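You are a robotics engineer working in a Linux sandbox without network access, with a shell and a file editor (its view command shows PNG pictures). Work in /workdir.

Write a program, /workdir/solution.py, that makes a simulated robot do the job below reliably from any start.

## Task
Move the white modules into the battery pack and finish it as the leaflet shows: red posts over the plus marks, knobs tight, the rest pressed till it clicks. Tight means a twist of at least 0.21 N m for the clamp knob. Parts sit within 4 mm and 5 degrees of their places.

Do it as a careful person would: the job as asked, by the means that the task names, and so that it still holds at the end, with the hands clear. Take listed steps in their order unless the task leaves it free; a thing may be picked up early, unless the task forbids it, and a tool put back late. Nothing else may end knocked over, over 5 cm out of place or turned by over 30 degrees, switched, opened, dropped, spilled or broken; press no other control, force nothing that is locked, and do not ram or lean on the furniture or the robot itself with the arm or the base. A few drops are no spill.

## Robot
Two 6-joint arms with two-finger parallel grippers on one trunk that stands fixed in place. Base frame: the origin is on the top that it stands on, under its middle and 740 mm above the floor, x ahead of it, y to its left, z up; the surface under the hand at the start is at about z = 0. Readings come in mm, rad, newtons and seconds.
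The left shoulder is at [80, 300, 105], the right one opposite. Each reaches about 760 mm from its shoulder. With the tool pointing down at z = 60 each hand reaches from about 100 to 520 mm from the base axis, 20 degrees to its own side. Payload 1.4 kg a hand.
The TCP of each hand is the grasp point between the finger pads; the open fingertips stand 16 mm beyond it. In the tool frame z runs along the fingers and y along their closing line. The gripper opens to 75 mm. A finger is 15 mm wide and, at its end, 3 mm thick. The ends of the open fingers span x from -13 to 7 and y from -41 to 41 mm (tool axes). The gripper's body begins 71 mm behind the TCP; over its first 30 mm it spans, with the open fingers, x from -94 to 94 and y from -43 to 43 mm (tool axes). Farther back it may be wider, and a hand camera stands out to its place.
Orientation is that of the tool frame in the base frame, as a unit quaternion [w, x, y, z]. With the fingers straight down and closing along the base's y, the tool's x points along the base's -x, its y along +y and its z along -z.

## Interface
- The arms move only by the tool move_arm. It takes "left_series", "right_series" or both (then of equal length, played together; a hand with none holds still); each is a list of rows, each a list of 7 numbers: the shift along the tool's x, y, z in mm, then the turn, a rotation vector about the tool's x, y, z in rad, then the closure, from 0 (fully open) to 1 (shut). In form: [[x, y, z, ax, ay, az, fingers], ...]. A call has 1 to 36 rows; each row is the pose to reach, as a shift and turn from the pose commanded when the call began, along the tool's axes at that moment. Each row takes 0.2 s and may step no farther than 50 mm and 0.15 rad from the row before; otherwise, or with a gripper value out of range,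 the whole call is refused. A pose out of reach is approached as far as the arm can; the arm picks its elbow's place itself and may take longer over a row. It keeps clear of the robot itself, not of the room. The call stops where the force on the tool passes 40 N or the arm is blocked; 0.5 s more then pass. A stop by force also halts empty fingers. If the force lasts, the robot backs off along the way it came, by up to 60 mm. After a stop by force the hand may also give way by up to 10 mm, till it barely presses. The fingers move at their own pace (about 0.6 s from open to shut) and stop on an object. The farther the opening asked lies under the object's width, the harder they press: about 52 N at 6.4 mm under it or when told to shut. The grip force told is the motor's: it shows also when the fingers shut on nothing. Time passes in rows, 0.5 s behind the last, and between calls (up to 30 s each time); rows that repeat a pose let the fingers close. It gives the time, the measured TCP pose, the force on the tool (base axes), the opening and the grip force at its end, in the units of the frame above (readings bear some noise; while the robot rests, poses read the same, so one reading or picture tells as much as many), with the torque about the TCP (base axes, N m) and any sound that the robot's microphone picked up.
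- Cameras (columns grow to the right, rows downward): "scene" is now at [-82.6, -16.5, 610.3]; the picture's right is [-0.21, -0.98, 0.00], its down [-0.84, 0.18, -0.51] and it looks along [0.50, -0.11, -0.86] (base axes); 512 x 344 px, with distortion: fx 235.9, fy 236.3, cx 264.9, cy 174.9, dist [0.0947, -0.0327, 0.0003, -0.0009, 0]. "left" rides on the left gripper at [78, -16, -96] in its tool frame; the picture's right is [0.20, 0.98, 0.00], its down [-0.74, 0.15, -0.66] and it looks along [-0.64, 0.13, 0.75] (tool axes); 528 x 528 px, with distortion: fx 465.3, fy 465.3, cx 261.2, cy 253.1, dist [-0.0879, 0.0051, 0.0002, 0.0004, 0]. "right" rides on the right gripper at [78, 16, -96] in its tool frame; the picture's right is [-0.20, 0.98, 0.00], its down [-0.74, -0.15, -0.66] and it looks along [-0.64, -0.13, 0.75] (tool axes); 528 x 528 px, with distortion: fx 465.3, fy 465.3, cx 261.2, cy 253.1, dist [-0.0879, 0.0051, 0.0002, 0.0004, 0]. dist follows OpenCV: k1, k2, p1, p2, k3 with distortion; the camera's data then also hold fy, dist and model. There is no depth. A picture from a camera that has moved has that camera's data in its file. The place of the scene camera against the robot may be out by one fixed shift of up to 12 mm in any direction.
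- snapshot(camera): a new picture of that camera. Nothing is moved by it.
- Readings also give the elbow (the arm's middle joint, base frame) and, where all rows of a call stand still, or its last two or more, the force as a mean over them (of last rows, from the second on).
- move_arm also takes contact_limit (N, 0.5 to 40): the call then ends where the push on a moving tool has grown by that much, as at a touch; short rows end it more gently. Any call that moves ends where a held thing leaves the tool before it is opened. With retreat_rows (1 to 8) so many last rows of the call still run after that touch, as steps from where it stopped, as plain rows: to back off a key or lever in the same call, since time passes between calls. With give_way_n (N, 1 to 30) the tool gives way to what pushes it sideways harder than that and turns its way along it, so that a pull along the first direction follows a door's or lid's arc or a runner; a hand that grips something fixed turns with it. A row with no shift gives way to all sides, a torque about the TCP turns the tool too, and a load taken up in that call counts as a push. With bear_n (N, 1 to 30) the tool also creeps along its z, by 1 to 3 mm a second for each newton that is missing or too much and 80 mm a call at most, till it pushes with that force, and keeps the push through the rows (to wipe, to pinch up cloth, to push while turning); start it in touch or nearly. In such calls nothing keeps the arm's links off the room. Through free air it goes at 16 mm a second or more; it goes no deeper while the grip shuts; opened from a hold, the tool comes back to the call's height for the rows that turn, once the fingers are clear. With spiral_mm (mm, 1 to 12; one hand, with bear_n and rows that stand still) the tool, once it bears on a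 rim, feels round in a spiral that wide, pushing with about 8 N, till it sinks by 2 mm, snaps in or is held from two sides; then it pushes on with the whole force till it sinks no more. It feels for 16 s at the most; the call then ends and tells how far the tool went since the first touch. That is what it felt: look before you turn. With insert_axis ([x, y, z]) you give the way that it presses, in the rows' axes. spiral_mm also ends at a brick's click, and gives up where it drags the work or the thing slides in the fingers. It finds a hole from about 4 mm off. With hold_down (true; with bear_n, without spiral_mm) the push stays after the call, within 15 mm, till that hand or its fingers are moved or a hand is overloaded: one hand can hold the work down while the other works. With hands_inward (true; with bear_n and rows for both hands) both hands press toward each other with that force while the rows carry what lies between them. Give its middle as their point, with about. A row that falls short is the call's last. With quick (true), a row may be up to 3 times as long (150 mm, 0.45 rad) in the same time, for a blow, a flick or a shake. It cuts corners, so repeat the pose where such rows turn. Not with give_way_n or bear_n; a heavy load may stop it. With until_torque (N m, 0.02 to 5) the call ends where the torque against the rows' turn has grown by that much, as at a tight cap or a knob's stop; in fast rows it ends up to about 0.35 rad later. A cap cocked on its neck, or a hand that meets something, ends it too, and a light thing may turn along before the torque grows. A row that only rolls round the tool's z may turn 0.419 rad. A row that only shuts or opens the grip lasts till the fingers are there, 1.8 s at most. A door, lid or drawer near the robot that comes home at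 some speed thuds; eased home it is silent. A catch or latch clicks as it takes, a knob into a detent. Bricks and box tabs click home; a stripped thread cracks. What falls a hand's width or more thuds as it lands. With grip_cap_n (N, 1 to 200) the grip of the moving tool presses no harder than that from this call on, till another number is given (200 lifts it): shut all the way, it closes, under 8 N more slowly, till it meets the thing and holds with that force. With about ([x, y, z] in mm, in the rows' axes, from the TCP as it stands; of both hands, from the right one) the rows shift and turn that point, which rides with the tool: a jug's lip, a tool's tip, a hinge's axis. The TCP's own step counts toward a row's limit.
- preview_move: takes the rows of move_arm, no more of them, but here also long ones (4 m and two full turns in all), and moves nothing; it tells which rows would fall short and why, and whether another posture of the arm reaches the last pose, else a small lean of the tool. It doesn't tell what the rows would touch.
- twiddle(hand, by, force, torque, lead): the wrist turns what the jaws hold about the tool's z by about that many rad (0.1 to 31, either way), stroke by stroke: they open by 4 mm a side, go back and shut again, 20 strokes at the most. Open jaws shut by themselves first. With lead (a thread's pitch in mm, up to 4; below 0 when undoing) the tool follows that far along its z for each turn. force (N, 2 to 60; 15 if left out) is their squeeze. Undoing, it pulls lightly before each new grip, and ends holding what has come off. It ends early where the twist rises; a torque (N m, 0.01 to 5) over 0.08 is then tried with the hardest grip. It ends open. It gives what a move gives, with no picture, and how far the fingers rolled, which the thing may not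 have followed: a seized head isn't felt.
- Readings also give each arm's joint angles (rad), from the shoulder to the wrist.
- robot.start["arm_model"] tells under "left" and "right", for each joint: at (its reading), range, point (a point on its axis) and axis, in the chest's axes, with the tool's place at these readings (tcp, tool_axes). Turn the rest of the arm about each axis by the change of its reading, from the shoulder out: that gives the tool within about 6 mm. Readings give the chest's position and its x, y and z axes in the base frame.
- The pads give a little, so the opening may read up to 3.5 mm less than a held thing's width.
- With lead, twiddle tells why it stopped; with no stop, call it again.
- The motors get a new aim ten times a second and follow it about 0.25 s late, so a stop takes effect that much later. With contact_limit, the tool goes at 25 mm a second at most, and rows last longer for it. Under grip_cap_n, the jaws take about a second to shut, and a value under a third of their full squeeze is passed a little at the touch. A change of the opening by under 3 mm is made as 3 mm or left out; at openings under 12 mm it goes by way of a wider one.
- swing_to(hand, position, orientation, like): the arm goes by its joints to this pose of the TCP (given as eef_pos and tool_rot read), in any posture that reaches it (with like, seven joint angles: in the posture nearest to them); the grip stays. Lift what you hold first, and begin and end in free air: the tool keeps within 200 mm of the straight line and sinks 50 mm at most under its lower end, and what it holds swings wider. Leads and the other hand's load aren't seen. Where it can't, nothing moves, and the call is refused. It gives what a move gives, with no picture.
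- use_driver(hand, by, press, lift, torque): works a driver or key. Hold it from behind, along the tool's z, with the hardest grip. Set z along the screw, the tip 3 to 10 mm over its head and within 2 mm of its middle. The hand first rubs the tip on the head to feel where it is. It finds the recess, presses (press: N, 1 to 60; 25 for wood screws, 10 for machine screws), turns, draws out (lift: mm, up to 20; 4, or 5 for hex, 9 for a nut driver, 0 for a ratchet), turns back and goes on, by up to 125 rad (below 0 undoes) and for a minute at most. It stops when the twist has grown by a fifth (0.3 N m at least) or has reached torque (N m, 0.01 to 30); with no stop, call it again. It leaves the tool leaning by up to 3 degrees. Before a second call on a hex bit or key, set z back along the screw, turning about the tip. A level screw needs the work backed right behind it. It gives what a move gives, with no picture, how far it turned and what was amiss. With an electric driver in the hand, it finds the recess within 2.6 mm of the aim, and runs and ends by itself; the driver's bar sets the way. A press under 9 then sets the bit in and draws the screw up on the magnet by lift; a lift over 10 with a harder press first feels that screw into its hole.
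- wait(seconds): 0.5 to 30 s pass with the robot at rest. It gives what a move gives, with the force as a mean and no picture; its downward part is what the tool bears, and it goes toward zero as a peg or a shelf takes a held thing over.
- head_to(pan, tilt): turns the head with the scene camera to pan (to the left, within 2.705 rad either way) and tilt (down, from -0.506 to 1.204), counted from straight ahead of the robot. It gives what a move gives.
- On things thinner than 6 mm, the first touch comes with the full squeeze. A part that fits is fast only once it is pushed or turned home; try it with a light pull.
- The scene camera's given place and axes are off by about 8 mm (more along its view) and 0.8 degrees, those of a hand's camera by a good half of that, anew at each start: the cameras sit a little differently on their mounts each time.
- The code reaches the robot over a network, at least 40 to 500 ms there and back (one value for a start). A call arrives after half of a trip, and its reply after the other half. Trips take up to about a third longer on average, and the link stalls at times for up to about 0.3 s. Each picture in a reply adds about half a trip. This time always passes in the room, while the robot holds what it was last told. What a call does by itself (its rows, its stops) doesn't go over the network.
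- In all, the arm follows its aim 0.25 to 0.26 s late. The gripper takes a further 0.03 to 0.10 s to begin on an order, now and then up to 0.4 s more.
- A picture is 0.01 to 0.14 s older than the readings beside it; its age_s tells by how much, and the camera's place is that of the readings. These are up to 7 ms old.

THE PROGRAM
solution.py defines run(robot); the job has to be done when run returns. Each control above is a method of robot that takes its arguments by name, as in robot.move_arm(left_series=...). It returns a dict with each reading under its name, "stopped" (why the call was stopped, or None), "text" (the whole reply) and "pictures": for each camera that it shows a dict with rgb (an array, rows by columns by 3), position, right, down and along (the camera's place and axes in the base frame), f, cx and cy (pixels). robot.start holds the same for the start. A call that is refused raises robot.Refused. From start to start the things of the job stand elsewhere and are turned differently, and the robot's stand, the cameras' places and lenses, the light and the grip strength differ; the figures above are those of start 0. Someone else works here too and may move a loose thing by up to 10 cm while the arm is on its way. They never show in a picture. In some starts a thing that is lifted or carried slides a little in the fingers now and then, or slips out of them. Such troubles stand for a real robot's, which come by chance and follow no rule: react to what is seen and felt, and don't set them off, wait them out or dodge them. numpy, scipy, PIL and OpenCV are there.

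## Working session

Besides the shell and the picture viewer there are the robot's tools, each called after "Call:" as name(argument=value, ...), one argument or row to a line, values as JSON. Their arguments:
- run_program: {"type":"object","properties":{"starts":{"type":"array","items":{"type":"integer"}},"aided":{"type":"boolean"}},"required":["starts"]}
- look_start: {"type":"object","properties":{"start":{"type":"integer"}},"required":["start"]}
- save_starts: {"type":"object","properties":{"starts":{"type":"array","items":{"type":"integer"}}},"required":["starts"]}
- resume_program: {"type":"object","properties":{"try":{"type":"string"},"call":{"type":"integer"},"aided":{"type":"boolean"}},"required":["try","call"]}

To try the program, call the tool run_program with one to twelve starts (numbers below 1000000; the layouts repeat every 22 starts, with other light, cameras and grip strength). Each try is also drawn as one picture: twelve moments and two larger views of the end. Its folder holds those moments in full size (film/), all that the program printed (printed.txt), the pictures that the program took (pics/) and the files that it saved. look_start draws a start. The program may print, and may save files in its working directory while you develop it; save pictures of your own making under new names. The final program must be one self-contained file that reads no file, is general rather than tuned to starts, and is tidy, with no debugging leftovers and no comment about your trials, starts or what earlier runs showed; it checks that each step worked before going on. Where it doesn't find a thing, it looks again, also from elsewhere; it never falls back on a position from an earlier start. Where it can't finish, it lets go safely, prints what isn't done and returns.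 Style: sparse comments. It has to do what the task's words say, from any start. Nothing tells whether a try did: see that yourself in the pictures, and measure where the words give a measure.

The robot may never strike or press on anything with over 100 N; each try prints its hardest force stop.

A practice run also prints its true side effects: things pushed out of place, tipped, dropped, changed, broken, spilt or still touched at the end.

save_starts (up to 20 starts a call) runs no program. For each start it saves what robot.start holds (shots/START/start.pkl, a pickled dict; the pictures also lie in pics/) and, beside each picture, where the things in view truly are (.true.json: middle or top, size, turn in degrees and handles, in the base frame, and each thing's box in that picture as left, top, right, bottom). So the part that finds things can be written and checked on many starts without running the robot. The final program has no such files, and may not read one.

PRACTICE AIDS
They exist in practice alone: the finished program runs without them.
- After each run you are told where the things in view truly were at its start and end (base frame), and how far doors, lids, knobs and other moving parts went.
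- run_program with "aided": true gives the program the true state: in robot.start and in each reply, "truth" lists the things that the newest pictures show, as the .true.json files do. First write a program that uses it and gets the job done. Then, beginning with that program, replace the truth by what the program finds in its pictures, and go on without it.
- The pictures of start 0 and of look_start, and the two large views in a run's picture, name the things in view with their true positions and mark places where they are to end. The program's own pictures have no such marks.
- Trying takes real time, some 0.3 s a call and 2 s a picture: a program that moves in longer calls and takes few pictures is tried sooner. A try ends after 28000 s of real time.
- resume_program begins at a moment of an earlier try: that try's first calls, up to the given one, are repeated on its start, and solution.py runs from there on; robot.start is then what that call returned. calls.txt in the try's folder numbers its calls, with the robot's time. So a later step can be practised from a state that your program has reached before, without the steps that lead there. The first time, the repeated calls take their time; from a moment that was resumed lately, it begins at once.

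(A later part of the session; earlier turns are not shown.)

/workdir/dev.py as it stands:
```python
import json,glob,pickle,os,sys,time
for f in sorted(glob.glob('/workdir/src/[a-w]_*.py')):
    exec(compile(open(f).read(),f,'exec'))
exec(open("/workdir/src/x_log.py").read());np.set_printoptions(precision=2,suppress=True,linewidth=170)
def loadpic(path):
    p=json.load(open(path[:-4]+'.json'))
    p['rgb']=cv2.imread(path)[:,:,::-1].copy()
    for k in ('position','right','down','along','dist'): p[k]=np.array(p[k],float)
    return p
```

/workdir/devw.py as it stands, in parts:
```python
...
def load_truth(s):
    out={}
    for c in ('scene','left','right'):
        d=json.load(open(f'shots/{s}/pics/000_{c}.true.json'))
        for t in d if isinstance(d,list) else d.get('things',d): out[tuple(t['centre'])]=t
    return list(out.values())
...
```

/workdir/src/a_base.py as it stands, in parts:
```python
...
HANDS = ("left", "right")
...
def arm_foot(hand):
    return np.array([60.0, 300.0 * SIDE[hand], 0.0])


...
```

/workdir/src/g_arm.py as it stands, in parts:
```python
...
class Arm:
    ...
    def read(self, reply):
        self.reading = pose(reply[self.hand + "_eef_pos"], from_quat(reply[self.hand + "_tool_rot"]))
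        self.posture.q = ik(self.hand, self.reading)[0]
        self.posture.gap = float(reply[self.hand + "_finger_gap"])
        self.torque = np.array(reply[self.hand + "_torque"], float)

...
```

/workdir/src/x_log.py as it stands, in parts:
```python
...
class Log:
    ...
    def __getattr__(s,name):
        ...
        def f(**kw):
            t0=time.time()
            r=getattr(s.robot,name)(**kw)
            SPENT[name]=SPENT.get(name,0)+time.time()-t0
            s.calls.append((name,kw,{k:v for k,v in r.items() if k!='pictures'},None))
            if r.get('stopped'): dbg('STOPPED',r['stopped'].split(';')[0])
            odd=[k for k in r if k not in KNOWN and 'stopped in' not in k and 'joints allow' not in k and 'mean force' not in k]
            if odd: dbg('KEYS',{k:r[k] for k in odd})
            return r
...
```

Call:
run_program(
  starts=[0,6,10,3],
)

```text
start 0: the program ran to its end; ended at 320 s after 116 calls; force stops 0; side effects: none; picture: runs/025_start0/film.png
truly, at the start (base frame, mm): pack chassis middle [293.0, -150.0, 42.0], turned 95.0 degrees; pack module middle [167.0, 98.0, 36.0], turned -110.0 degrees; pack module middle [284.0, 208.0, 36.0], turned -100.0 degrees; pack module middle [427.0, 112.0, 36.0], turned -103.0 degrees; pack module middle [636.0, 200.0, 36.0], turned -49.0 degrees; cooling spacer middle [449.0, -369.0, 47.0], turned -94.0 degrees; cooling spacer middle [446.0, -413.0, 47.0], turned -94.0 degrees; cooling spacer middle [443.0, -457.0, 47.0], turned -94.0 degrees; cooling spacer middle [441.0, -501.0, 47.0], turned -94.0 degrees; cooling spacer middle [438.0, -545.0, 47.0], turned -94.0 degrees; clamp frame middle [477.0, -137.0, 18.0], turned -97.0 degrees; clamp knob middle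 [348.0, -430.0, 15.0], turned 135.0 degrees; clamp knob middle [306.0, -609.0, 15.0], turned 11.0 degrees; busbar link middle [395.0, -650.0, 9.0], turned -166.0 degrees; busbar link middle [250.0, -429.0, 9.0], turned -180.0 degrees; busbar link middle [604.0, -516.0, 9.0], turned 148.0 degrees
truly, at the end (base frame, mm): pack chassis middle [293.0, -150.0, 42.0], turned 95.0 degrees; pack module middle [260.0, -53.0, 46.0], turned -85.0 degrees; pack module middle [265.0, -118.0, 46.0], turned 95.0 degrees; pack module middle [31.0, -149.0, 36.0], turned 120.0 degrees; pack module middle [636.0, 200.0, 36.0], turned -49.0 degrees; cooling spacer middle [449.0, -369.0, 47.0], turned -94.0 degrees; cooling spacer middle [446.0, -413.0, 47.0], turned -94.0 degrees; cooling spacer middle [443.0, -457.0, 47.0], turned -94.0 degrees; cooling spacer middle [441.0, -501.0, 47.0], turned -94.0 degrees; cooling spacer middle [438.0, -545.0, 47.0], turned -94.0 degrees; clamp frame middle [477.0, -137.0, 18.0], turned -97.0 degrees; clamp knob middle [348.0, -430.0, 15.0], turned 135.0 degrees; busbar link middle [250.0, -429.0, 9.0], turned -180.0 degrees; busbar link middle [604.0, -516.0, 9.0], turned 148.0 degrees; cell monitor middle [255.0, 301.0, 14.0], turned 66.0 degrees; service plug middle [395.0, 360.0, 13.0], turned -45.0 degrees
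Trying again: the module is not where it was
Trying again: no module was found within reach
Trying again: no module was found within reach
Trying again: no module was found within reach
Trying again: no module was found within reach
Trying again: no module was found within reach
Trying again: no module was found within reach
Trying again: no module was found within reach
Trying again: no module was found within reach
Trying again: no module was found within reach
Trying again: no module was found within reach
Trying again: no module was found within reach
Trying again: no module was found within reach
Trying again: no module was found within reach
Trying again: no module was found within reach
Not done: module, module, cooling spacer, cooling spacer, cooling spacer, cooling spacer, cooling spacer, clamp frame, clamp knob, clamp knob, busbar link, busbar link, busbar link, red cap, black cap, cell monitor, service plug
116 calls 211s {'move_arm': 130, 'head_to': 6, 'snapshot': 33}

start 6: the program ran to its end; ended at 1294 s after 554 calls; force stops 7, the hardest at 42 N; side effects: none; picture: runs/025_start6/film.png
truly, at the start (base frame, mm): pack chassis middle [258.0, 122.0, 42.0], turned 93.0 degrees; pack module middle [368.0, 396.0, 36.0], turned -77.0 degrees; pack module middle [208.0, 422.0, 36.0], turned -67.0 degrees; pack module middle [539.0, 421.0, 36.0], turned -112.0 degrees; pack module middle [352.0, 717.0, 36.0], turned 122.0 degrees; cooling spacer middle [440.0, -77.0, 47.0], turned -89.0 degrees; cooling spacer middle [441.0, -121.0, 47.0], turned -89.0 degrees; cooling spacer middle [441.0, -165.0, 47.0], turned -89.0 degrees; cooling spacer middle [442.0, -209.0, 47.0], turned -89.0 degrees; cooling spacer middle [443.0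, -253.0, 47.0], turned -89.0 degrees; clamp frame middle [464.0, 134.0, 18.0], turned -89.0 degrees; clamp knob middle [333.0, -242.0, 15.0], turned -45.0 degrees; clamp knob middle [288.0, -168.0, 15.0], turned -64.0 degrees; busbar link middle [123.0, -149.0, 9.0], turned -138.0 degrees; busbar link middle [531.0, -344.0, 9.0], turned 71.0 degrees; busbar link middle [533.0, -63.0, 9.0], turned 88.0 degrees
truly, at the end (base frame, mm): pack chassis middle [252.0, 90.0, 42.0], turned 97.0 degrees; pack module middle [233.0, 55.0, 46.0], turned -83.0 degrees; pack module middle [100.0, 112.0, 36.0], turned 180.0 degrees; pack module middle [539.0, 421.0, 36.0], turned -112.0 degrees; pack module middle [234.0, 403.0, 36.0], turned 0.0 degrees; cooling spacer middle [440.0, -77.0, 47.0], turned -89.0 degrees; cooling spacer middle [441.0, -121.0, 47.0], turned -89.0 degrees; cooling spacer middle [441.0, -165.0, 47.0], turned -89.0 degrees; cooling spacer middle [442.0, -209.0, 47.0], turned -89.0 degrees; cooling spacer middle [443.0, -253.0, 47.0], turned -89.0 degrees; clamp frame middle [464.0, 134.0, 18.0], turned -89.0 degrees; clamp knob middle [333.0, -242.0, 15.0], turned -45.0 degrees; clamp knob middle [288.0, -168.0, 15.0], turned -64.0 degrees; busbar link middle [123.0, -149.0, 9.0], turned -138.0 degrees; busbar link middle [531.0, -344.0, 9.0], turned 71.0 degrees; busbar link middle [533.0, -63.0, 9.0], turned 88.0 degrees
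Trying again: the left arm was stopped: stopped in row 18 (left hand): the force on the tool passed its limit at 40 N (the readings are from after the stop); the commanded pose is now the measured one
Trying again: the fingers do not get round the module
Trying again: the right arm was stopped: stopped in row 17 (right hand): the force on the tool passed its limit at 40 N (the readings are from after the stop); the commanded pose is now the measured one
Trying again: the right arm was stopped: stopped in row 15 (right hand): the force on the tool passed its limit at 40 N (the readings are from after the stop); the commanded pose is now the measured one
Trying again: the right arm was stopped: stopped in row 16 (right hand): the force on the tool passed its limit at 42 N (the readings are from after the stop); the commanded pose is now the measured one
Trying again: the fingers do not get round the module
Trying again: the module is not where it was
Trying again: the fingers do not get round the module
Trying again: the fingers do not get round the module
Trying again: the fingers do not get round the module
Trying again: the module has shifted in the fingers
Trying again: the left arm was stopped: stopped in row 9 (left hand): the force on the tool passed its limit at 40 N (the readings are from after the stop); the commanded pose is now the measured one
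Trying again: the module has shifted in the fingers
Trying again: the left arm was stopped: stopped in row 10 (left hand): the force on the tool passed its limit at 41 N (the readings are from after the stop); the commanded pose is now the measured one
Trying again: the left arm was stopped: stopped in row 10 (left hand): the force on the tool passed its limit at 41 N (the readings are from after the stop); the commanded pose is now the measured one
Not done: module, module, module, cooling spacer, cooling spacer, cooling spacer, cooling spacer, cooling spacer, clamp frame, clamp knob, clamp knob, busbar link, busbar link, busbar link, red cap, black cap, cell monitor, service plug
550 calls 864s {'move_arm': 673, 'head_to': 5, 'snapshot': 101, 'swing_to': 8}

start 10: the program ran to its end; ended at 802 s after 257 calls; force stops 0; side effects: none; picture: runs/025_start10/film.png
truly, at the start (base frame, mm): pack chassis middle [280.0, 16.0, 42.0], turned 109.0 degrees; pack module middle [283.0, 264.0, 36.0], turned -84.0 degrees; pack module middle [278.0, 353.0, 36.0], turned -97.0 degrees; pack module middle [431.0, 257.0, 36.0], turned -94.0 degrees; pack module middle [432.0, 340.0, 36.0], turned -93.0 degrees; cooling spacer middle [454.0, -217.0, 47.0], turned -84.0 degrees; cooling spacer middle [459.0, -261.0, 47.0], turned -84.0 degrees; cooling spacer middle [464.0, -304.0, 47.0], turned -84.0 degrees; cooling spacer middle [469.0, -348.0, 47.0], turned -84.0 degrees; cooling spacer middle [473.0, -392.0, 47.0], turned -84.0 degrees; clamp frame middle [492.0, 11.0, 18.0], turned -87.0 degrees; clamp knob middle [106.0, -433.0, 15.0], turned -137.0 degrees; busbar link middle [44.0, -161.0, 9.0], turned -22.0 degrees; busbar link middle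 [313.0, -328.0, 9.0], turned 96.0 degrees; terminal cap middle [242.0, -543.0, 11.0], turned -51.0 degrees; cell monitor middle [411.0, 420.0, 11.0], turned 2.0 degrees
truly, at the end (base frame, mm): pack chassis middle [280.0, 16.0, 42.0], turned 109.0 degrees; pack module middle [286.0, 208.0, 35.0], turned -71.0 degrees; pack module middle [226.0, 103.0, 46.0], turned -71.0 degrees; pack module middle [268.0, -22.0, 46.0], turned -71.0 degrees; pack module middle [247.0, 40.0, 46.0], turned 109.0 degrees; cooling spacer middle [454.0, -217.0, 47.0], turned -84.0 degrees; cooling spacer middle [459.0, -261.0, 47.0], turned -84.0 degrees; cooling spacer middle [464.0, -304.0, 47.0], turned -84.0 degrees; cooling spacer middle [469.0, -348.0, 47.0], turned -84.0 degrees; cooling spacer middle [473.0, -392.0, 47.0], turned -84.0 degrees; clamp frame middle [492.0, 11.0, 18.0], turned -87.0 degrees; clamp knob middle [571.0, -462.0, 15.0], turned 108.0 degrees; busbar link middle [377.0, -469.0, 9.0], turned 150.0 degrees; busbar link middle [44.0, -161.0, 9.0], turned -22.0 degrees; busbar link middle [313.0, -328.0, 9.0], turned 96.0 degrees; cell monitor middle [411.0, 420.0, 11.0], turned 2.0 degrees
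Trying again: the module is not where it was
Trying again: no module was found within reach
Trying again: no free way for the right arm
Trying again: no free way for the right arm
Trying again: no free way for the right arm
Trying again: no free way for the right arm
Trying again: no free way for the right arm
Trying again: no free way for the right arm
Trying again: no free way for the right arm
Trying again: no free way for the right arm
Trying again: no free way for the right arm
Trying again: no free way for the right arm
Trying again: no free way for the right arm
Trying again: no free way for the right arm
Trying again: no free way for the right arm
Not done: module, cooling spacer, cooling spacer, cooling spacer, cooling spacer, cooling spacer, clamp frame, clamp knob, clamp knob, busbar link, busbar link, busbar link, red cap, black cap, cell monitor, service plug
257 calls 435s {'move_arm': 290, 'head_to': 10, 'snapshot': 74}

start 3: the program ran to its end; ended at 1774 s after 690 calls; force stops 0; side effects: none; picture: runs/025_start3/film.png
truly, at the start (base frame, mm): pack chassis middle [330.0, 54.0, 42.0], turned -92.0 degrees; pack module middle [249.0, 310.0, 36.0], turned -99.0 degrees; pack module middle [302.0, 388.0, 36.0], turned -91.0 degrees; pack module middle [450.0, 296.0, 36.0], turned -73.0 degrees; pack module middle [434.0, 390.0, 36.0], turned -90.0 degrees; cooling spacer middle [449.0, -170.0, 47.0], turned -89.0 degrees; cooling spacer middle [451.0, -214.0, 47.0], turned -89.0 degrees; cooling spacer middle [452.0, -258.0, 47.0], turned -89.0 degrees; cooling spacer middle [453.0, -302.0, 47.0], turned -89.0 degrees; cooling spacer middle [454.0, -346.0, 47.0], turned -89.0 degrees; clamp frame middle [488.0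, 63.0, 18.0], turned -92.0 degrees; clamp knob middle [130.0, -46.0, 15.0], turned -159.0 degrees; clamp knob middle [549.0, -230.0, 15.0], turned -10.0 degrees; busbar link middle [368.0, -340.0, 9.0], turned -101.0 degrees; busbar link middle [587.0, -388.0, 9.0], turned 56.0 degrees; busbar link middle [191.0, -180.0, 9.0], turned 160.0 degrees
truly, at the end (base frame, mm): pack chassis middle [330.0, 54.0, 42.0], turned -92.0 degrees; pack module middle [358.0, 152.0, 46.0], turned -92.0 degrees; pack module middle [350.0, -45.0, 46.0], turned 88.0 degrees; pack module middle [355.0, 87.0, 46.0], turned 88.0 degrees; pack module middle [352.0, 21.0, 46.0], turned -92.0 degrees; cooling spacer middle [354.0, 54.0, 51.0], turned -92.0 degrees; cooling spacer middle [359.0, 185.0, 51.0], turned -92.0 degrees; cooling spacer middle [351.0, -12.0, 51.0], turned -92.0 degrees; cooling spacer middle [356.0, 119.0, 51.0], turned 87.0 degrees; cooling spacer middle [348.0, -79.0, 51.0], turned -92.0 degrees; clamp frame middle [352.0, 54.0, 72.0], turned -92.0 degrees; clamp knob middle [360.0, 213.0, 91.0], turned -92.0 degrees; clamp knob middle [347.0, -107.0, 91.0], turned -174.0 degrees; busbar link middle [311.0, 55.0, 80.0], turned -92.0 degrees; busbar link middle [399.0, 117.0, 80.0], turned -93.0 degrees; busbar link middle [394.0, -14.0, 80.0], turned -92.0 degrees
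Trying again: no cell monitor was found within reach
Trying again: no cell monitor was found within reach
Trying again: no cell monitor was found within reach
Trying again: no cell monitor was found within reach
Trying again: no cell monitor was found within reach
Trying again: no cell monitor was found within reach
Trying again: no cell monitor was found within reach
Trying again: no cell monitor was found within reach
Trying again: no cell monitor was found within reach
Not done: cell monitor, service plug
690 calls 1135s {'move_arm': 889, 'head_to': 5, 'snapshot': 135, 'swing_to': 3}
```

```bash
cd /workdir; for d in runs/025_*; do echo $d; grep -c . $d/dbg.txt; grep -E "TROUBLE|STOPPED|KEYS|NOT SEEN|Error|File" $d/dbg.txt | grep -v "torque grew" | grep -v snap | cut -c1-170 | head -20; done
```

```text
runs/025_start0
69
108 TROUBLE the module is not where it was
115 TROUBLE no module was found within reach
115 TROUBLE no module was found within reach
115 TROUBLE no module was found within reach
115 TROUBLE no module was found within reach
115 TROUBLE no module was found within reach
115 TROUBLE no module was found within reach
115 TROUBLE no module was found within reach
115 TROUBLE no module was found within reach
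115 TROUBLE no module was found within reach
115 TROUBLE no module was found within reach
115 TROUBLE no module was found within reach
115 TROUBLE no module was found within reach
115 TROUBLE no module was found within reach
115 TROUBLE no module was found within reach
runs/025_start10
124
68 TROUBLE the module is not where it was
200 TROUBLE no module was found within reach
257 TROUBLE no free way for the right arm
257 TROUBLE no free way for the right arm
257 TROUBLE no free way for the right arm
257 TROUBLE no free way for the right arm
257 TROUBLE no free way for the right arm
257 TROUBLE no free way for the right arm
257 TROUBLE no free way for the right arm
257 TROUBLE no free way for the right arm
257 TROUBLE no free way for the right arm
257 TROUBLE no free way for the right arm
257 TROUBLE no free way for the right arm
257 TROUBLE no free way for the right arm
257 TROUBLE no free way for the right arm
runs/025_start3
261
237 NOT SEEN SEATED
688 TROUBLE no cell monitor was found within reach
689 TROUBLE no cell monitor was found within reach
689 TROUBLE no cell monitor was found within reach
689 TROUBLE no cell monitor was found within reach
689 TROUBLE no cell monitor was found within reach
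689 TROUBLE no cell monitor was found within reach
689 TROUBLE no cell monitor was found within reach
689 TROUBLE no cell monitor was found within reach
689 TROUBLE no cell monitor was found within reach
runs/025_start6
510
132 STOPPED stopped in row 18 (left hand): the force on the tool passed its limit at 40 N (the readings are from after the stop)
132 KEYS {'stops so far': '1, the hardest at 40 N'}
133 KEYS {'stops so far': '1, the hardest at 40 N'}
133 TROUBLE the left arm was stopped: stopped in row 18 (left hand): the force on the tool passed its limit at 40 N (the readings are from after the stop); the commanded 
134 KEYS {'stops so far': '1, the hardest at 40 N'}
135 KEYS {'stops so far': '1, the hardest at 40 N'}
136 KEYS {'left hand out of reach, approached as far as the arm can': "row 17 (row 17: the arm would meet the robot's body; short by 6.0 mm and 0.035 rad)", 'stops so far
137 KEYS {'stops so far': '1, the hardest at 40 N'}
139 KEYS {'left hand out of reach, approached as far as the arm can': "row 3 (row 3: the arm would meet the robot's body; short by 9.0 mm and 0.087 rad)", 'stops so far':
141 KEYS {'left hand out of reach, approached as far as the arm can': "row 4 (row 4: the arm would meet the robot's body; short by 6.0 mm and 0.052 rad)", 'stops so far':
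142 KEYS {'left hand out of reach, approached as far as the arm can': "row 1 (row 1: the arm would meet the robot's body; short by 7.0 mm and 0.017 rad)", 'stops so far':
143 KEYS {'stops so far': '1, the hardest at 40 N'}
144 KEYS {'stops so far': '1, the hardest at 40 N'}
145 KEYS {'stops so far': '1, the hardest at 40 N'}
146 KEYS {'stops so far': '1, the hardest at 40 N'}
148 KEYS {'stops so far': '1, the hardest at 40 N'}
150 KEYS {'left hand out of reach, approached as far as the arm can': "row 3 (row 3: the arm would meet the robot's body; short by 5.0 mm and 0.0 rad)", 'stops so far': '
151 KEYS {'stops so far': '1, the hardest at 40 N'}
152 TROUBLE the fingers do not get round the module
153 KEYS {'stops so far': '1, the hardest at 40 N'}
```

```bash
cd /workdir; sed -i "s/'stopped in' not in k and/'stopped in' not in k and 'stops so' not in k and/" src/x_log.py; grep -v "stops so far': '[0-9], the hardest at 4. N'}" runs/025_start6/dbg.txt | cut -c1-150 | head -75
```

```text
24 search ['cell monitor', 'clamp knob', 'plug stand', 'service plug', 'busbar link', 'module'] [360. 580.   0.]
27 search ['cell monitor', 'clamp knob', 'plug stand', 'busbar link', 'module'] [ 340. -240.    0.]
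27 search ['module', 'plug stand', 'cell monitor', 'busbar link'] [ 130. -150.    0.]
29 search ['module', 'plug stand', 'cell monitor', 'busbar link'] [ 550. -350.    0.]
32 search ['module', 'plug stand', 'cell monitor', 'busbar link'] [360. 750.   0.]
35 search ['plug stand', 'cell monitor', 'busbar link'] [550. -60.   0.]
38 search ['plug stand', 'cell monitor', 'busbar link'] [330. 590.   0.]
40 search ['cell monitor', 'busbar link'] [170. 580.   0.]
43 search ['busbar link'] [ 170. -500.    0.]
43 search ['busbar link'] [ 130. -150.    0.]
46 search ['busbar link'] [740. 400.   0.]
49 search ['busbar link'] [ 540. -340.    0.]
49 ---
49 costs [0.4, 0.0, 0.1, 0.8]
50 pick module left lean 0 gap 70 [353.5 402.1  -0. ]
58 at grasp [-0.1 -0.9 0.1 | 0.0 0.1 -0.1] gap 49.9 50
60 ---
60 put module [-33.   0.  10.] lean 0 [225.6  91.6   9.9]
70 over [1.3 1.1 20.3 | 0.2 -0.3 0.1] down [1.5 -1.8 -1.0 | -0.3 -0.1 -0.4] []
71 press 8 [223.6  90.3  58.8] []
75 ---
75 costs [3.5, 0.1, 1.2]
75 pick module left lean 10 gap 70 [194.4 427.6   0. ]
83 at grasp [0.0 0.8 -0.3 | -0.1 0.1 -0.1] gap 49.9 50
85 ---
85 put module [99.  0. 10.] lean 10 [217.1 223.3  10. ]
87 load 0.3 0.48 0.5 [0.2 0.1 0.1 | -0.0 0.2 -0.1]
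89 load 0.3 0.47 0.1 [0.1 0.0 0.1 | -0.0 0.1 0.0]
95 over [-88.0 9.9 42.4 | 2.4 19.6 -9.4] down [-94.0 8.6 27.7 | 1.9 21.6 -10.4] []
98 load 0.3 0.48 0.0 [-0.0 0.0 0.0 | 0.0 -0.0 -0.0]
99 helper [1.0 0.3 0.9 | -0.0 -0.1 -0.0]
105 over [-76.6 0.4 33.7 | -0.1 17.2 -8.6] down [-76.6 -1.9 30.1 | -0.1 17.6 -9.3] []
108 helper [0.5 0.2 0.0 | -0.1 -0.0 -0.0]
114 over [-73.2 -1.1 33.0 | -0.1 16.4 -7.6] down [-73.3 -3.7 29.3 | -0.1 16.8 -8.4] []
117 helper [0.6 1.0 -0.8 | -0.1 -0.0 -0.0]
123 over [-67.3 -4.1 31.0 | -0.9 15.0 -7.0] down [-67.1 -6.8 27.5 | -1.1 15.5 -7.8] []
125 load 0.3 0.47 4.9 [-0.7 -0.0 -0.8 | -0.0 0.1 0.0]
126 helper [0.3 -0.6 -0.2 | -0.2 -0.0 -0.0]
132 STOPPED stopped in row 18 (left hand): the force on the tool passed its limit at 40 N (the readings are from after the stop)
133 TROUBLE the left arm was stopped: stopped in row 18 (left hand): the force on the tool passed its limit at 40 N (the readings are from after the s
134 ---
135 put module None lean 10 [ 90. 110.   0.]
138 load 4.0 0.52 5.4 [-11.1 -0.1 -2.4 | -0.1 -16.6 0.1]
141 over [15.6 35.6 20.3 | 19.6 -3.2 0.8] down [2.4 17.0 10.3 | 10.3 -1.0 -0.7] []
144 ---
144 costs [3.5, 0.0, 1.2]
144 pick module left lean 0 gap 70 [87.6 93.   0. ]
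152 TROUBLE the fingers do not get round the module
153 ---
153 costs [3.5, 0.4, 1.2]
154 pick module right lean 9 gap 70 [88.2 93.9 -0.1]
161 at grasp [0.9 0.1 1.0 | 0.1 0.3 -0.0] gap 49.9 50
163 ---
163 put module [-99.   0.  10.] lean 10 [229.7  25.4   9.8]
167 load 4.0 0.52 0.3 [1.6 0.3 -0.6 | -0.4 2.2 -0.1]
173 over [1.4 0.6 57.6 | -1.5 -3.2 0.4] down [0.4 1.4 50.2 | -2.1 -3.4 0.5] []
175 load 4.0 0.56 0.3 [2.8 0.0 -1.2 | -0.0 3.8 0.1]
181 over [1.6 -0.9 57.3 | -2.1 -2.9 0.6] down [0.8 1.0 49.9 | -2.1 -3.4 0.7] []
183 load 4.0 0.56 0.2 [2.2 -0.1 -1.1 | 0.0 3.4 -0.1]
189 STOPPED stopped in row 17 (right hand): the force on the tool passed its limit at 40 N (the readings are from after the stop)
190 TROUBLE the right arm was stopped: stopped in row 17 (right hand): the force on the tool passed its limit at 40 N (the readings are from after the
191 ---
191 put module None lean 19 [ 90. 110.   0.]
193 load 4.0 0.62 0.4 [2.9 -0.0 -1.7 | 0.0 4.4 -0.0]
196 over [-0.2 1.1 0.1 | 0.2 -0.3 -0.0] down [1.8 0.3 -0.7 | 0.1 -0.2 0.2] []
199 ---
199 costs [3.5, 0.4, 1.2]
199 pick module right lean 10 gap 70 [ 88.2 109.7   0. ]
208 at grasp [-1.4 -0.1 0.5 | 0.1 -0.3 -0.1] gap 49.9 50
210 ---
210 put module [-99.   0.  10.] lean 10 [229.8  25.4   9.8]
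214 load 4.0 0.53 0.3 [2.6 0.1 -1.2 | -0.2 3.4 -0.2]
220 over [1.3 -3.5 57.4 | -2.5 -3.0 0.5] down [0.8 -1.5 49.9 | -2.6 -3.4 0.7] []
222 load 4.0 0.56 0.3 [3.1 -0.1 -1.6 | 0.1 4.3 0.1]
228 over [1.8 -3.8 57.1 | -2.6 -3.0 0.8] down [1.4 -2.0 49.4 | -2.9 -3.2 0.9] []
```

View /workdir/runs/025_start6/film.png

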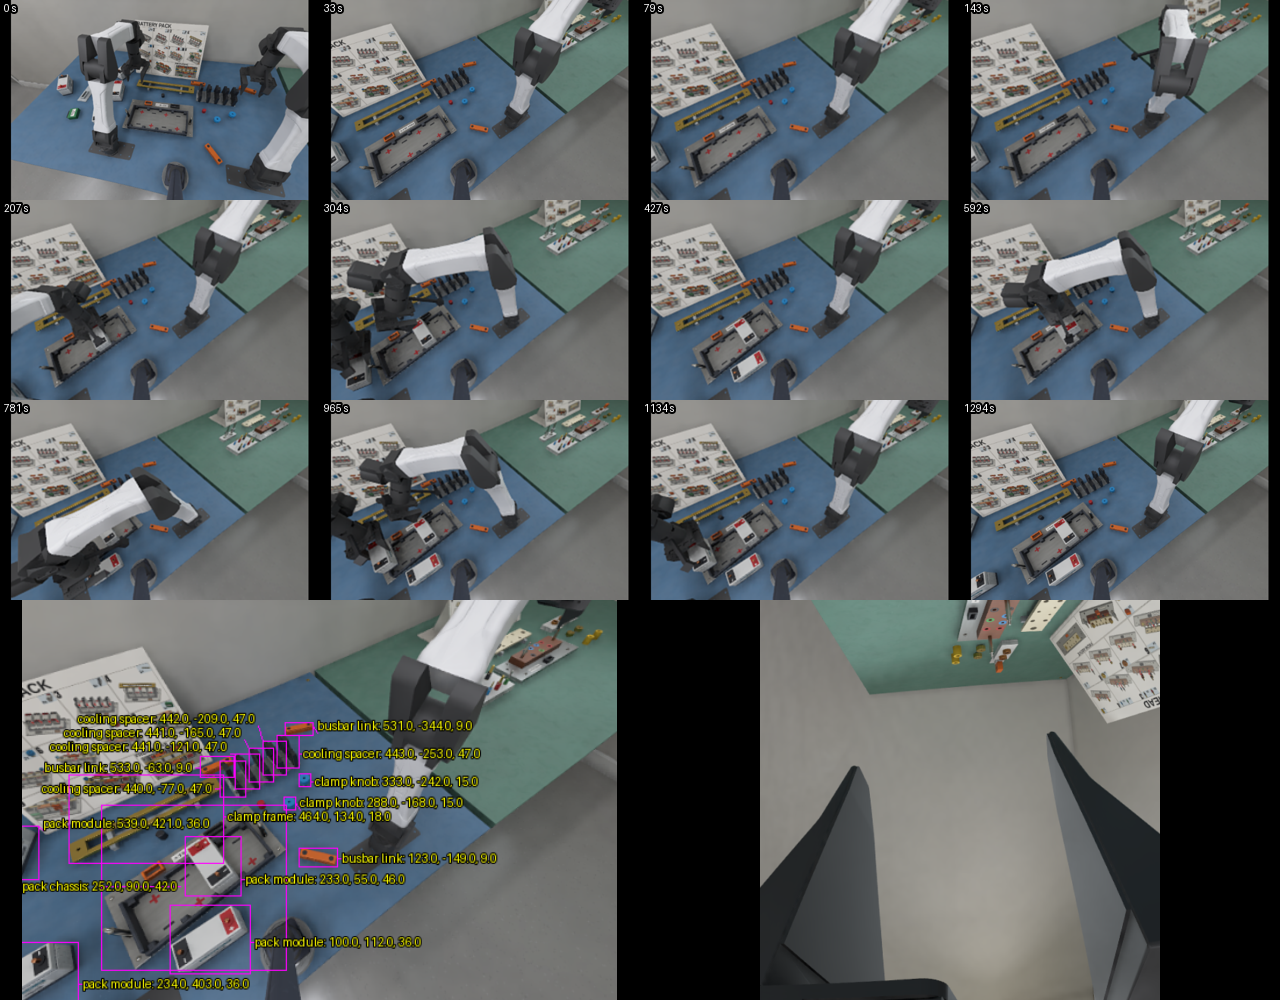

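```bash
cd /workdir; cut -c1-150 runs/025_start0/dbg.txt | uniq | head -48; echo; cut -c1-150 runs/025_start10/dbg.txt | grep -v -e '---' | uniq | head -75
```

```text
26 search ['cell monitor', 'red cap', 'clamp knob', 'plug stand', 'service plug', 'busbar link', 'black cap'] [280. 320.   0.]
28 search ['red cap', 'clamp knob', 'plug stand', 'busbar link', 'black cap'] [390. 300.   0.]
31 search ['clamp knob', 'red cap', 'black cap', 'busbar link'] [ 270. -410.    0.]
33 search ['clamp knob', 'busbar link'] [ 320. -610.    0.]
35 search ['busbar link'] [ 630. -500.    0.]
35 ---
35 costs [0.1, 0.1, 0.1]
36 pick module left lean 10 gap 70 [180.1  99.1   0. ]
45 at grasp [-0.2 0.1 -0.2 | -0.0 -0.3 0.2] gap 49.8 50
47 ---
47 put module [99.  0. 10.] lean 10 [273.9 -52.9  10. ]
49 load 4.0 0.65 1.9 [-0.1 -0.2 5.3 | 0.3 -1.5 -0.2]
55 over [-0.6 0.0 21.3 | -0.1 0.1 -0.1] down [0.3 -1.2 0.4 | 0.1 0.4 -0.3] []
56 press 8 [271.5 -53.3  66.7] []
60 ---
60 costs [3.1, 0.9]
60 pick module left lean 10 gap 70 [297.1 209.1  -0.1]
68 at grasp [-0.8 0.9 -0.1 | -0.0 0.1 -0.1] gap 49.8 50
70 ---
70 put module [33.  0. 10.] lean 10 [ 279.3 -118.5   10. ]
73 load 4.0 0.59 0.4 [-1.1 -0.0 2.4 | 0.1 -1.0 -0.1]
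81 over [-1.0 1.2 21.4 | 0.2 0.1 -0.1] down [-0.2 -1.3 1.2 | -0.4 0.4 0.0] []
82 press 8 [ 277.5 -118.6   64. ] []
86 ---
86 costs [3.1]
86 pick module left lean 10 gap 70 [440.7 113.2   0.2]
93 at grasp [1.0 -0.8 0.1 | -0.2 -0.1 0.0] gap 49.8 50
95 ---
95 put module None lean 10 [ 120. -100.    0.]
98 load 4.0 0.64 2.8 [0.6 0.2 6.5 | -0.2 -1.1 -0.2]
101 over [2.6 -0.9 3.8 | 0.3 -0.3 -0.2] down [3.7 -0.9 1.1 | 0.0 -0.5 0.1] []
104 ---
104 costs [0.0]
106 pick module right lean 0 gap 70 [118.9 -96.3   0. ]
108 TROUBLE the module is not where it was
109 ---
109 search ['module'] [  90. -110.    0.]
111 search ['module'] [160. -50.   0.]
111 search ['module'] [  10. -130.    0.]
111 search ['module'] [ 150. -200.    0.]
113 search ['module'] [ 70. -10.   0.]
115 search ['module'] [ 210. -120.    0.]
115 TROUBLE no module was found within reach
115 ---
115 TROUBLE no module was found within reach
115 ---
115 TROUBLE no module was found within reach
115 ---

26 search ['cell monitor', 'clamp knob', 'plug stand', 'service plug', 'busbar link', 'black cap'] [390. 480.   0.]
28 search ['clamp knob', 'service plug', 'black cap', 'busbar link'] [620. 340.   0.]
29 search ['clamp knob', 'black cap', 'busbar link'] [  70. -160.    0.]
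31 search ['clamp knob', 'black cap', 'busbar link'] [ 620. -480.    0.]
33 search ['clamp knob', 'black cap', 'busbar link'] [ 330. -330.    0.]
35 search ['clamp knob', 'black cap', 'busbar link'] [ 380. -470.    0.]
37 search ['clamp knob', 'busbar link'] [ 600. -470.    0.]
37 search ['clamp knob', 'busbar link'] [  60. -160.    0.]
39 search ['clamp knob', 'busbar link'] [ 340. -330.    0.]
42 search ['clamp knob', 'busbar link'] [810. 250.   0.]
44 search ['clamp knob', 'busbar link'] [560.  70.   0.]
46 search ['clamp knob', 'busbar link'] [800. 130.   0.]
46 costs [0.0, 0.0, 0.1, 0.1]
46 pick module left lean 0 gap 70 [286.4 350.2   0. ]
53 at grasp [0.3 0.1 1.5 | 0.0 0.1 -0.2] gap 49.8 50
55 put module [99.  0. 10.] lean 0 [232.1  99.2   9.8]
61 over [0.1 -0.2 21.3 | 0.1 0.1 -0.1] down [1.0 0.2 0.5 | 0.1 -0.1 0.2] []
62 press 8 [232.1  98.7  59.2] []
66 costs [0.1, 0.1, 0.1]
66 pick module left lean 10 gap 70 [290.6 260.9  -0.1]
68 TROUBLE the module is not where it was
71 search ['module'] [260. 250.   0.]
73 search ['module'] [350. 230.   0.]
75 search ['module'] [300. 340.   0.]
75 search ['module'] [170. 220.   0.]
77 search ['module'] [290. 160.   0.]
77 search ['module'] [200. 330.   0.]
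77 costs [0.1, 0.1]
77 pick module left lean 10 gap 70 [439.3 252.5   0.2]
84 at grasp [0.1 0.6 0.8 | -0.1 0.0 -0.1] gap 49.8 50
86 put module [-33.   0.  10.] lean 10 [272.8 -26.2  10. ]
95 over [-1.0 0.3 20.4 | -0.0 0.2 0.1] down [-0.1 -1.6 0.2 | 0.2 0.4 -0.3] []
96 press 8 [269.6 -27.1  59.5] []
100 costs [0.5]
100 pick module left lean 0 gap 70 [440.7 335.9   0.1]
107 at grasp [0.2 -0.2 1.0 | 0.1 0.0 -0.1] gap 49.8 50
109 put module [33.  0. 10.] lean 0 [252.3  36.5   9.9]
120 over [1.5 0.7 19.5 | 0.1 -0.3 -0.1] down [0.4 -0.2 -0.2 | -0.2 -0.5 -0.1] []
121 press 8 [251.7  36.8  58.8] []
127 search ['module'] [450. 340.   0.]
129 search ['module'] [810. 220.   0.]
129 search ['module'] [140. 220.   0.]
132 search ['module'] [ 570. -130.    0.]
135 search ['module'] [790.  90.   0.]
138 search ['module'] [ 540. -320.    0.]
140 search ['module'] [ 800. -130.    0.]
140 search ['module'] [  60. -160.    0.]
142 search ['module'] [ 320. -670.    0.]
145 search ['module'] [220. 530.   0.]
147 search ['module'] [810. 280.   0.]
150 search ['module'] [780. -60.   0.]
159 search ['module'] [290. 230.   0.]
162 search ['module'] [ 810. -200.    0.]
165 search ['module'] [800. 150.   0.]
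167 search ['module'] [400. 700.   0.]
169 search ['module'] [770.  30.   0.]
172 search ['module'] [ 530. -250.    0.]
172 search ['module'] [  30. -160.    0.]
175 search ['module'] [550.  70.   0.]
178 search ['module'] [ 540. -380.    0.]
181 search ['module'] [810. 300.   0.]
184 search ['module'] [ 780. -200.    0.]
187 search ['module'] [810. 180.   0.]
189 search ['module'] [320. 230.   0.]
190 search ['module'] [ 110. -450.    0.]
192 search ['module'] [ 590. -100.    0.]
195 search ['module'] [370. 700.   0.]
197 search ['module'] [540. 180.   0.]
200 search ['module'] [790. -90.   0.]
200 TROUBLE no module was found within reach
203 search ['module'] [810. 220.   0.]
205 search ['module'] [790.  90.   0.]
208 search ['module'] [ 800. -130.    0.]
208 search ['module'] [  50. -160.    0.]
211 search ['module'] [810. 280.   0.]
```

```bash
cd /workdir; export OMP_NUM_THREADS=1 OPENBLAS_NUM_THREADS=1; cat > t29.py <<'EOF'
exec(open('dev.py').read())
exec(open('devw.py').read())
seen={}
for s in range(20):
    tr=load_truth(s)
    ch=[t for t in tr if t['name']=='pack chassis'][0]
    out=[]
    for t in tr:
        p=np.array(t['centre']);r=min(np.linalg.norm((p-arm_foot(h))[:2]) for h in HANDS)
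        if r>500 or r<190: out.append('%s(%d,%d,%d;r%d)'%(t['name'].split()[-1],*p[:2],t['yaw'],r))
    print(s,len(tr),ch['centre'][:2],ch['yaw'],' '.join(out))
EOF
python t29.py; cut -c1-150 runs/025_start3/dbg.txt | grep -v -e '---' | tail -n +75 | grep -v press | head -120
```

```text
0 16 [293.0, -150.0] 95.0 module(636,200,-49;r584) link(604,-516,148;r585)
1 16 [328.0, -159.0] -91.0 module(574,156,141;r533) spacer(488,-573,-90;r507)
2 16 [334.0, 282.0] -89.0 module(635,540,100;r623) spacer(494,23,-94;r514) spacer(491,-21,-94;r513) knob(57,139,-149;r161)
3 16 [330.0, 54.0] -92.0 module(249,310,-99;r189) link(587,-388,56;r534) link(191,-180,160;r177)
4 16 [221.0, -51.0] -88.0 module(204,203,-63;r173) frame(505,-29,-93;r521)
5 16 [245.0, 0.0] -79.0 link(175,-301,-118;r115) cap(631,-296,157;r571)
6 16 [258.0, 122.0] 93.0 module(352,717,122;r509) link(123,-149,-138;r163) link(533,-63,88;r529)
7 16 [272.0, 122.0] 89.0 module(199,427,-109;r188) module(541,487,-91;r516)
8 16 [277.0, -45.0] -91.0 module(188,292,-96;r128) knob(110,-430,113;r139) link(182,-289,-179;r122)
9 16 [339.0, 79.0] -91.0 module(221,360,-87;r171) link(181,-190,20;r163)
10 16 [280.0, 16.0] 109.0 frame(492,11,-87;r519) knob(106,-433,-137;r140) link(44,-161,-22;r139)
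11 16 [331.0, 147.0] -92.0 module(173,340,-8;r119) module(653,496,64;r624) knob(662,-171,-4;r615) link(142,171,-130;r152) link(189,-321,-149;r130)
12 16 [332.0, -266.0] -88.0 module(64,-125,2;r175) spacer(415,-671,-97;r513) knob(193,-394,27;r162)
13 16 [321.0, 150.0] -90.0 module(143,411,12;r138) knob(583,-140,-64;r546) link(120,153,-19;r158)
14 16 [334.0, 279.0] -88.0 module(639,540,-1;r626)
15 16 [295.0, 252.0] -95.0 module(330,768,99;r540) knob(537,-83,-69;r524) link(111,-127,-152;r180)
16 16 [329.0, 146.0] -89.0 module(610,609,-158;r630)
17 16 [310.0, 48.0] -92.0 frame(507,34,-94;r520) knob(159,-442,91;r173) link(92,-154,55;r149) link(603,-277,-21;r543)
18 16 [280.0, -127.0] -91.0 link(454,-640,90;r520)
19 16 [227.0, 240.0] -87.0 chassis(227,240,-87;r177) link(-9,142,95;r172)
276 over [0.7 0.7 60.3 | 0.1 0.0 -0.1] down [-0.2 1.7 -1.9 | 0.5 -0.4 0.1] []
281 costs [3.4]
282 pick cooling spacer right lean 10 gap 33 [ 444.3 -299.6    5.6]
289 at grasp [-0.1 0.7 0.1 | -0.2 0.1 -0.1] gap 12.6 13.4
291 put cooling spacer None lean 10 [130. 100.   0.]
293 load 0.3 0.46 4.0 [-0.1 -0.5 -0.0 | 0.4 -0.1 0.2]
295 load 0.3 0.49 0.7 [0.0 -0.1 0.0 | 0.1 0.0 0.1]
296 over [-0.9 -1.7 3.8 | 0.1 0.3 -0.5] down [-1.4 3.1 -0.8 | 0.3 0.2 0.3] []
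299 costs [0.3]
300 pick cooling spacer left lean 10 gap 33 [128.   97.2   0. ]
308 at grasp [-0.6 -0.6 0.5 | 0.1 0.1 -0.2] gap 12.6 13.4
310 load 4.0 0.55 7.2 [-5.3 4.3 4.3 | -3.0 -2.8 -0.4]
310 put cooling spacer [-66.   0.  10.] lean 8 [347.3 121.4   9.9]
313 load 4.0 0.65 6.5 [4.8 -3.4 -4.6 | 2.3 2.6 0.2]
318 over [-0.4 0.5 61.2 | 0.0 0.0 -0.1] down [-0.3 -1.9 -1.7 | -0.7 0.4 0.1] []
323 costs [0.8]
323 pick clamp frame left lean 24 gap 74 [479.3  66.2  13.6]
330 at grasp [0.7 -0.1 -0.6 | -0.1 0.1 -0.1] gap 53.3 54
332 put clamp frame [ 0.  0. 68.] lean 24 [344.7  55.6  67.9]
338 helper [-1.4 -0.0 -0.5 | 0.1 -0.2 -0.0]
344 over [0.5 -0.3 18.6 | 0.1 -0.0 0.0] down [-0.7 1.5 -0.6 | 0.4 -0.3 -0.1] []
350 costs [0.2, 1.5]
350 pick clamp knob left lean 0 gap 49 [121.2 -43.7   0.1]
357 at grasp [0.3 0.8 -0.1 | 0.0 0.2 -0.3] gap 28.8 28.7
359 put clamp knob [-160.     0.    82.3] lean 1 [350.9 215.5  81.9]
367 over [0.4 0.2 5.2 | -0.2 0.0 -0.1] down [-0.3 0.3 0.6 | 0.2 -0.1 0.1] []
370 thread -230.7964820676887 rise 0.5303113622492504
374 costs [1.5]
376 pick clamp knob right lean 0 gap 49 [ 540.6 -227.2    0.1]
383 at grasp [0.3 -0.2 1.8 | 0.3 0.2 -0.2] gap 27.9 28.7
385 put clamp knob [160.    0.   82.3] lean 1 [ 338.4 -104.4   82.4]
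393 over [-1.0 -0.3 5.1 | 0.0 0.0 -0.2] down [1.7 0.8 0.7 | 0.1 -0.1 -0.2] []
394 STOPPED stopped in row 4 (right hand): the torque grew by the amount asked
396 thread -4.520343260821241 rise 0.2923118606412203
406 stroke 240 turns 0.68 [-0.5 -1.2 -0.7 | -0.4 0.1 -0.0] -0.09 28.6
412 stroke 239 turns 1.34 [-0.5 -1.0 -1.1 | -0.3 0.2 0.0] -0.09 28.6
418 stroke 239 turns 2.01 [-0.5 -0.2 0.7 | -0.3 0.1 -0.0] -0.09 27.5
424 stroke 240 turns 2.67 [-0.6 -1.0 -0.2 | -0.3 0.1 -0.0] -0.11 28.6
430 stroke 240 turns 3.34 [-0.2 -1.6 -0.8 | -0.3 0.1 0.0] -0.08 28.6
436 stroke 240 turns 4.00 [-0.6 -0.9 -2.1 | -0.4 0.5 -0.0] -0.04 27.7
442 stroke 239 turns 4.67 [-0.4 -0.9 -1.1 | -0.5 0.4 -0.0] -0.08 28.6
448 stroke 239 turns 5.33 [-0.9 0.7 -0.9 | -0.3 0.1 0.0] -0.09 28.6
453 stroke 57 turns 5.49 [-0.7 -0.1 -1.2 | -0.1 0.1 0.0] 0.05 27.5
456 wound True [160.6 0.0 77.9 | -0.2 0.1 -93.3]
465 stroke 238 turns 1.30 [-0.5 -0.1 -0.6 | -0.3 0.4 0.0] 0.01 27.5
473 stroke 238 turns 1.96 [-0.4 -0.3 -0.7 | -0.4 0.4 -0.0] 0.05 28.6
480 stroke 238 turns 2.62 [-0.7 -0.3 -1.6 | -0.4 0.4 0.0] 0.00 28.6
487 stroke 238 turns 3.28 [-0.8 -1.2 -0.9 | -0.2 0.6 0.0] -0.02 27.7
493 stroke 238 turns 3.94 [-0.3 -0.4 -1.3 | -0.2 0.4 0.0] 0.02 28.8
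500 stroke 238 turns 4.60 [0.1 -0.3 -0.6 | -0.3 0.3 -0.0] 0.00 28.1
506 stroke 238 turns 5.26 [-0.6 -0.2 -0.5 | -0.4 0.4 -0.0] 0.03 28.3
512 stroke 238 turns 5.92 [0.2 0.1 -0.7 | -0.2 0.5 -0.0] -0.03 28.8
518 STOPPED stopped in row 28 (left hand): the torque grew by the amount asked
520 twist 0.25 0.22
521 twist 0.31 0.29
522 twist 0.31 0.30
523 twist 0.27 0.23
524 twist 0.42 0.40
524 stroke 192 turns 6.46 [-0.4 -2.6 -0.1 | -0.5 0.0 0.0] 0.40 27.3
527 wound True [-160.6 0.0 76.4 | -0.1 -0.1 62.8]
534 STOPPED stopped in row 30 (right hand): the torque grew by the amount asked
536 twist 0.26 0.22
537 twist 0.24 0.19
538 twist 0.29 0.22
539 twist 0.28 0.18
540 twist 0.29 0.26
541 twist 0.25 0.19
542 twist 0.33 0.24
543 twist 0.57 0.55
543 stroke 209 turns 6.07 [0.1 -1.7 -1.6 | -0.4 -0.3 0.0] 0.55 28.8
546 wound True [159.5 -0.3 76.6 | -0.1 -0.1 116.6]
546 costs [0.6, 4.1, 0.6]
546 pick busbar link right lean 10 gap 40 [ 360.2 -337.6    0. ]
553 at grasp [-0.1 0.7 -0.3 | 0.1 -0.0 -0.3] gap 19.1 19.8
555 put busbar link [  0.  -43.   70.5] lean 10 [301.4  57.9  70.3]
561 over [-0.1 0.1 14.2 | 0.1 0.0 -0.0] down [-1.6 1.1 2.8 | -0.3 -0.1 0.1] []
564 KEYS {'heard': 'snap'}
568 costs [0.7, 4.3]
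568 pick busbar link right lean 10 gap 40 [ 182.9 -177.5   -0. ]
576 at grasp [0.4 -0.6 0.2 | 0.2 0.1 0.1] gap 19.1 19.8
578 put busbar link [66.  43.  70.5] lean 10 [385.  -11.2  70.4]
586 over [-0.5 0.3 15.7 | 0.1 0.3 0.0] down [0.7 -0.6 2.8 | 0.4 -0.2 0.0] []
590 KEYS {'heard': 'snap'}
594 costs [4.3]
594 pick busbar link right lean 20 gap 40 [ 579.7 -384.7    0.1]
605 at grasp [-0.8 0.3 -0.1 | -0.0 -0.1 0.2] gap 19.3 19.8
607 put busbar link None lean 20 [140. -50.   0.]
613 over [1.0 0.4 5.1 | 0.0 0.4 0.1] down [0.1 2.2 -1.1 | -0.1 -0.3 -0.1] []
616 costs [0.5]
618 pick busbar link left lean 10 gap 40 [139.9 -52.2   0. ]
629 at grasp [-0.4 -0.7 -1.7 | -0.2 -0.1 0.0] gap 19.1 19.8
631 put busbar link [-66.   43.   70.5] lean 10 [390.3 120.7  70.2]
637 over [-0.1 -0.1 13.9 | -0.1 0.1 0.1] down [-0.5 -0.2 2.8 | 0.8 -0.3 -0.3] []
639 KEYS {'heard': 'snap'}
643 costs [0.6]
644 pick red cap right lean 24 gap 40 [ 586.4 -300.1    0.1]
651 at grasp [0.5 -0.8 -0.1 | -0.2 0.1 0.0] gap 18.5 20
653 put red cap [ 99.  -43.   70.3] lean 24 [298.  -40.8  70.2]
657 load 0.3 0.46 0.3 [0.1 0.0 -0.2 | 0.0 -0.1 0.0]
660 over [-0.3 0.7 13.7 | 0.2 0.2 0.2] down [-0.9 -0.9 0.4 | -0.4 0.4 -0.2] []
662 KEYS {'heard': 'snap'}
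666 costs [1.3]
666 pick black cap right lean 36 gap 40 [ 317.6 -190.     0.1]
675 at grasp [0.8 1.1 0.3 | -0.1 0.0 0.0] gap 18.7 20
677 put black cap [-99.  -43.   70.3] lean 36 [306.1 156.5  69.9]
683 over [-0.4 -0.1 15.5 | 0.2 0.1 -0.0] down [0.2 -1.1 0.9 | -0.0 0.1 0.1] []
684 KEYS {'heard': 'snap'}
688 TROUBLE no cell monitor was found within reach
689 TROUBLE no cell monitor was found within reach
689 TROUBLE no cell monitor was found within reach
689 TROUBLE no cell monitor was found within reach
689 TROUBLE no cell monitor was found within reach
689 TROUBLE no cell monitor was found within reach
689 TROUBLE no cell monitor was found within reach
689 TROUBLE no cell monitor was found within reach
689 TROUBLE no cell monitor was found within reach
```

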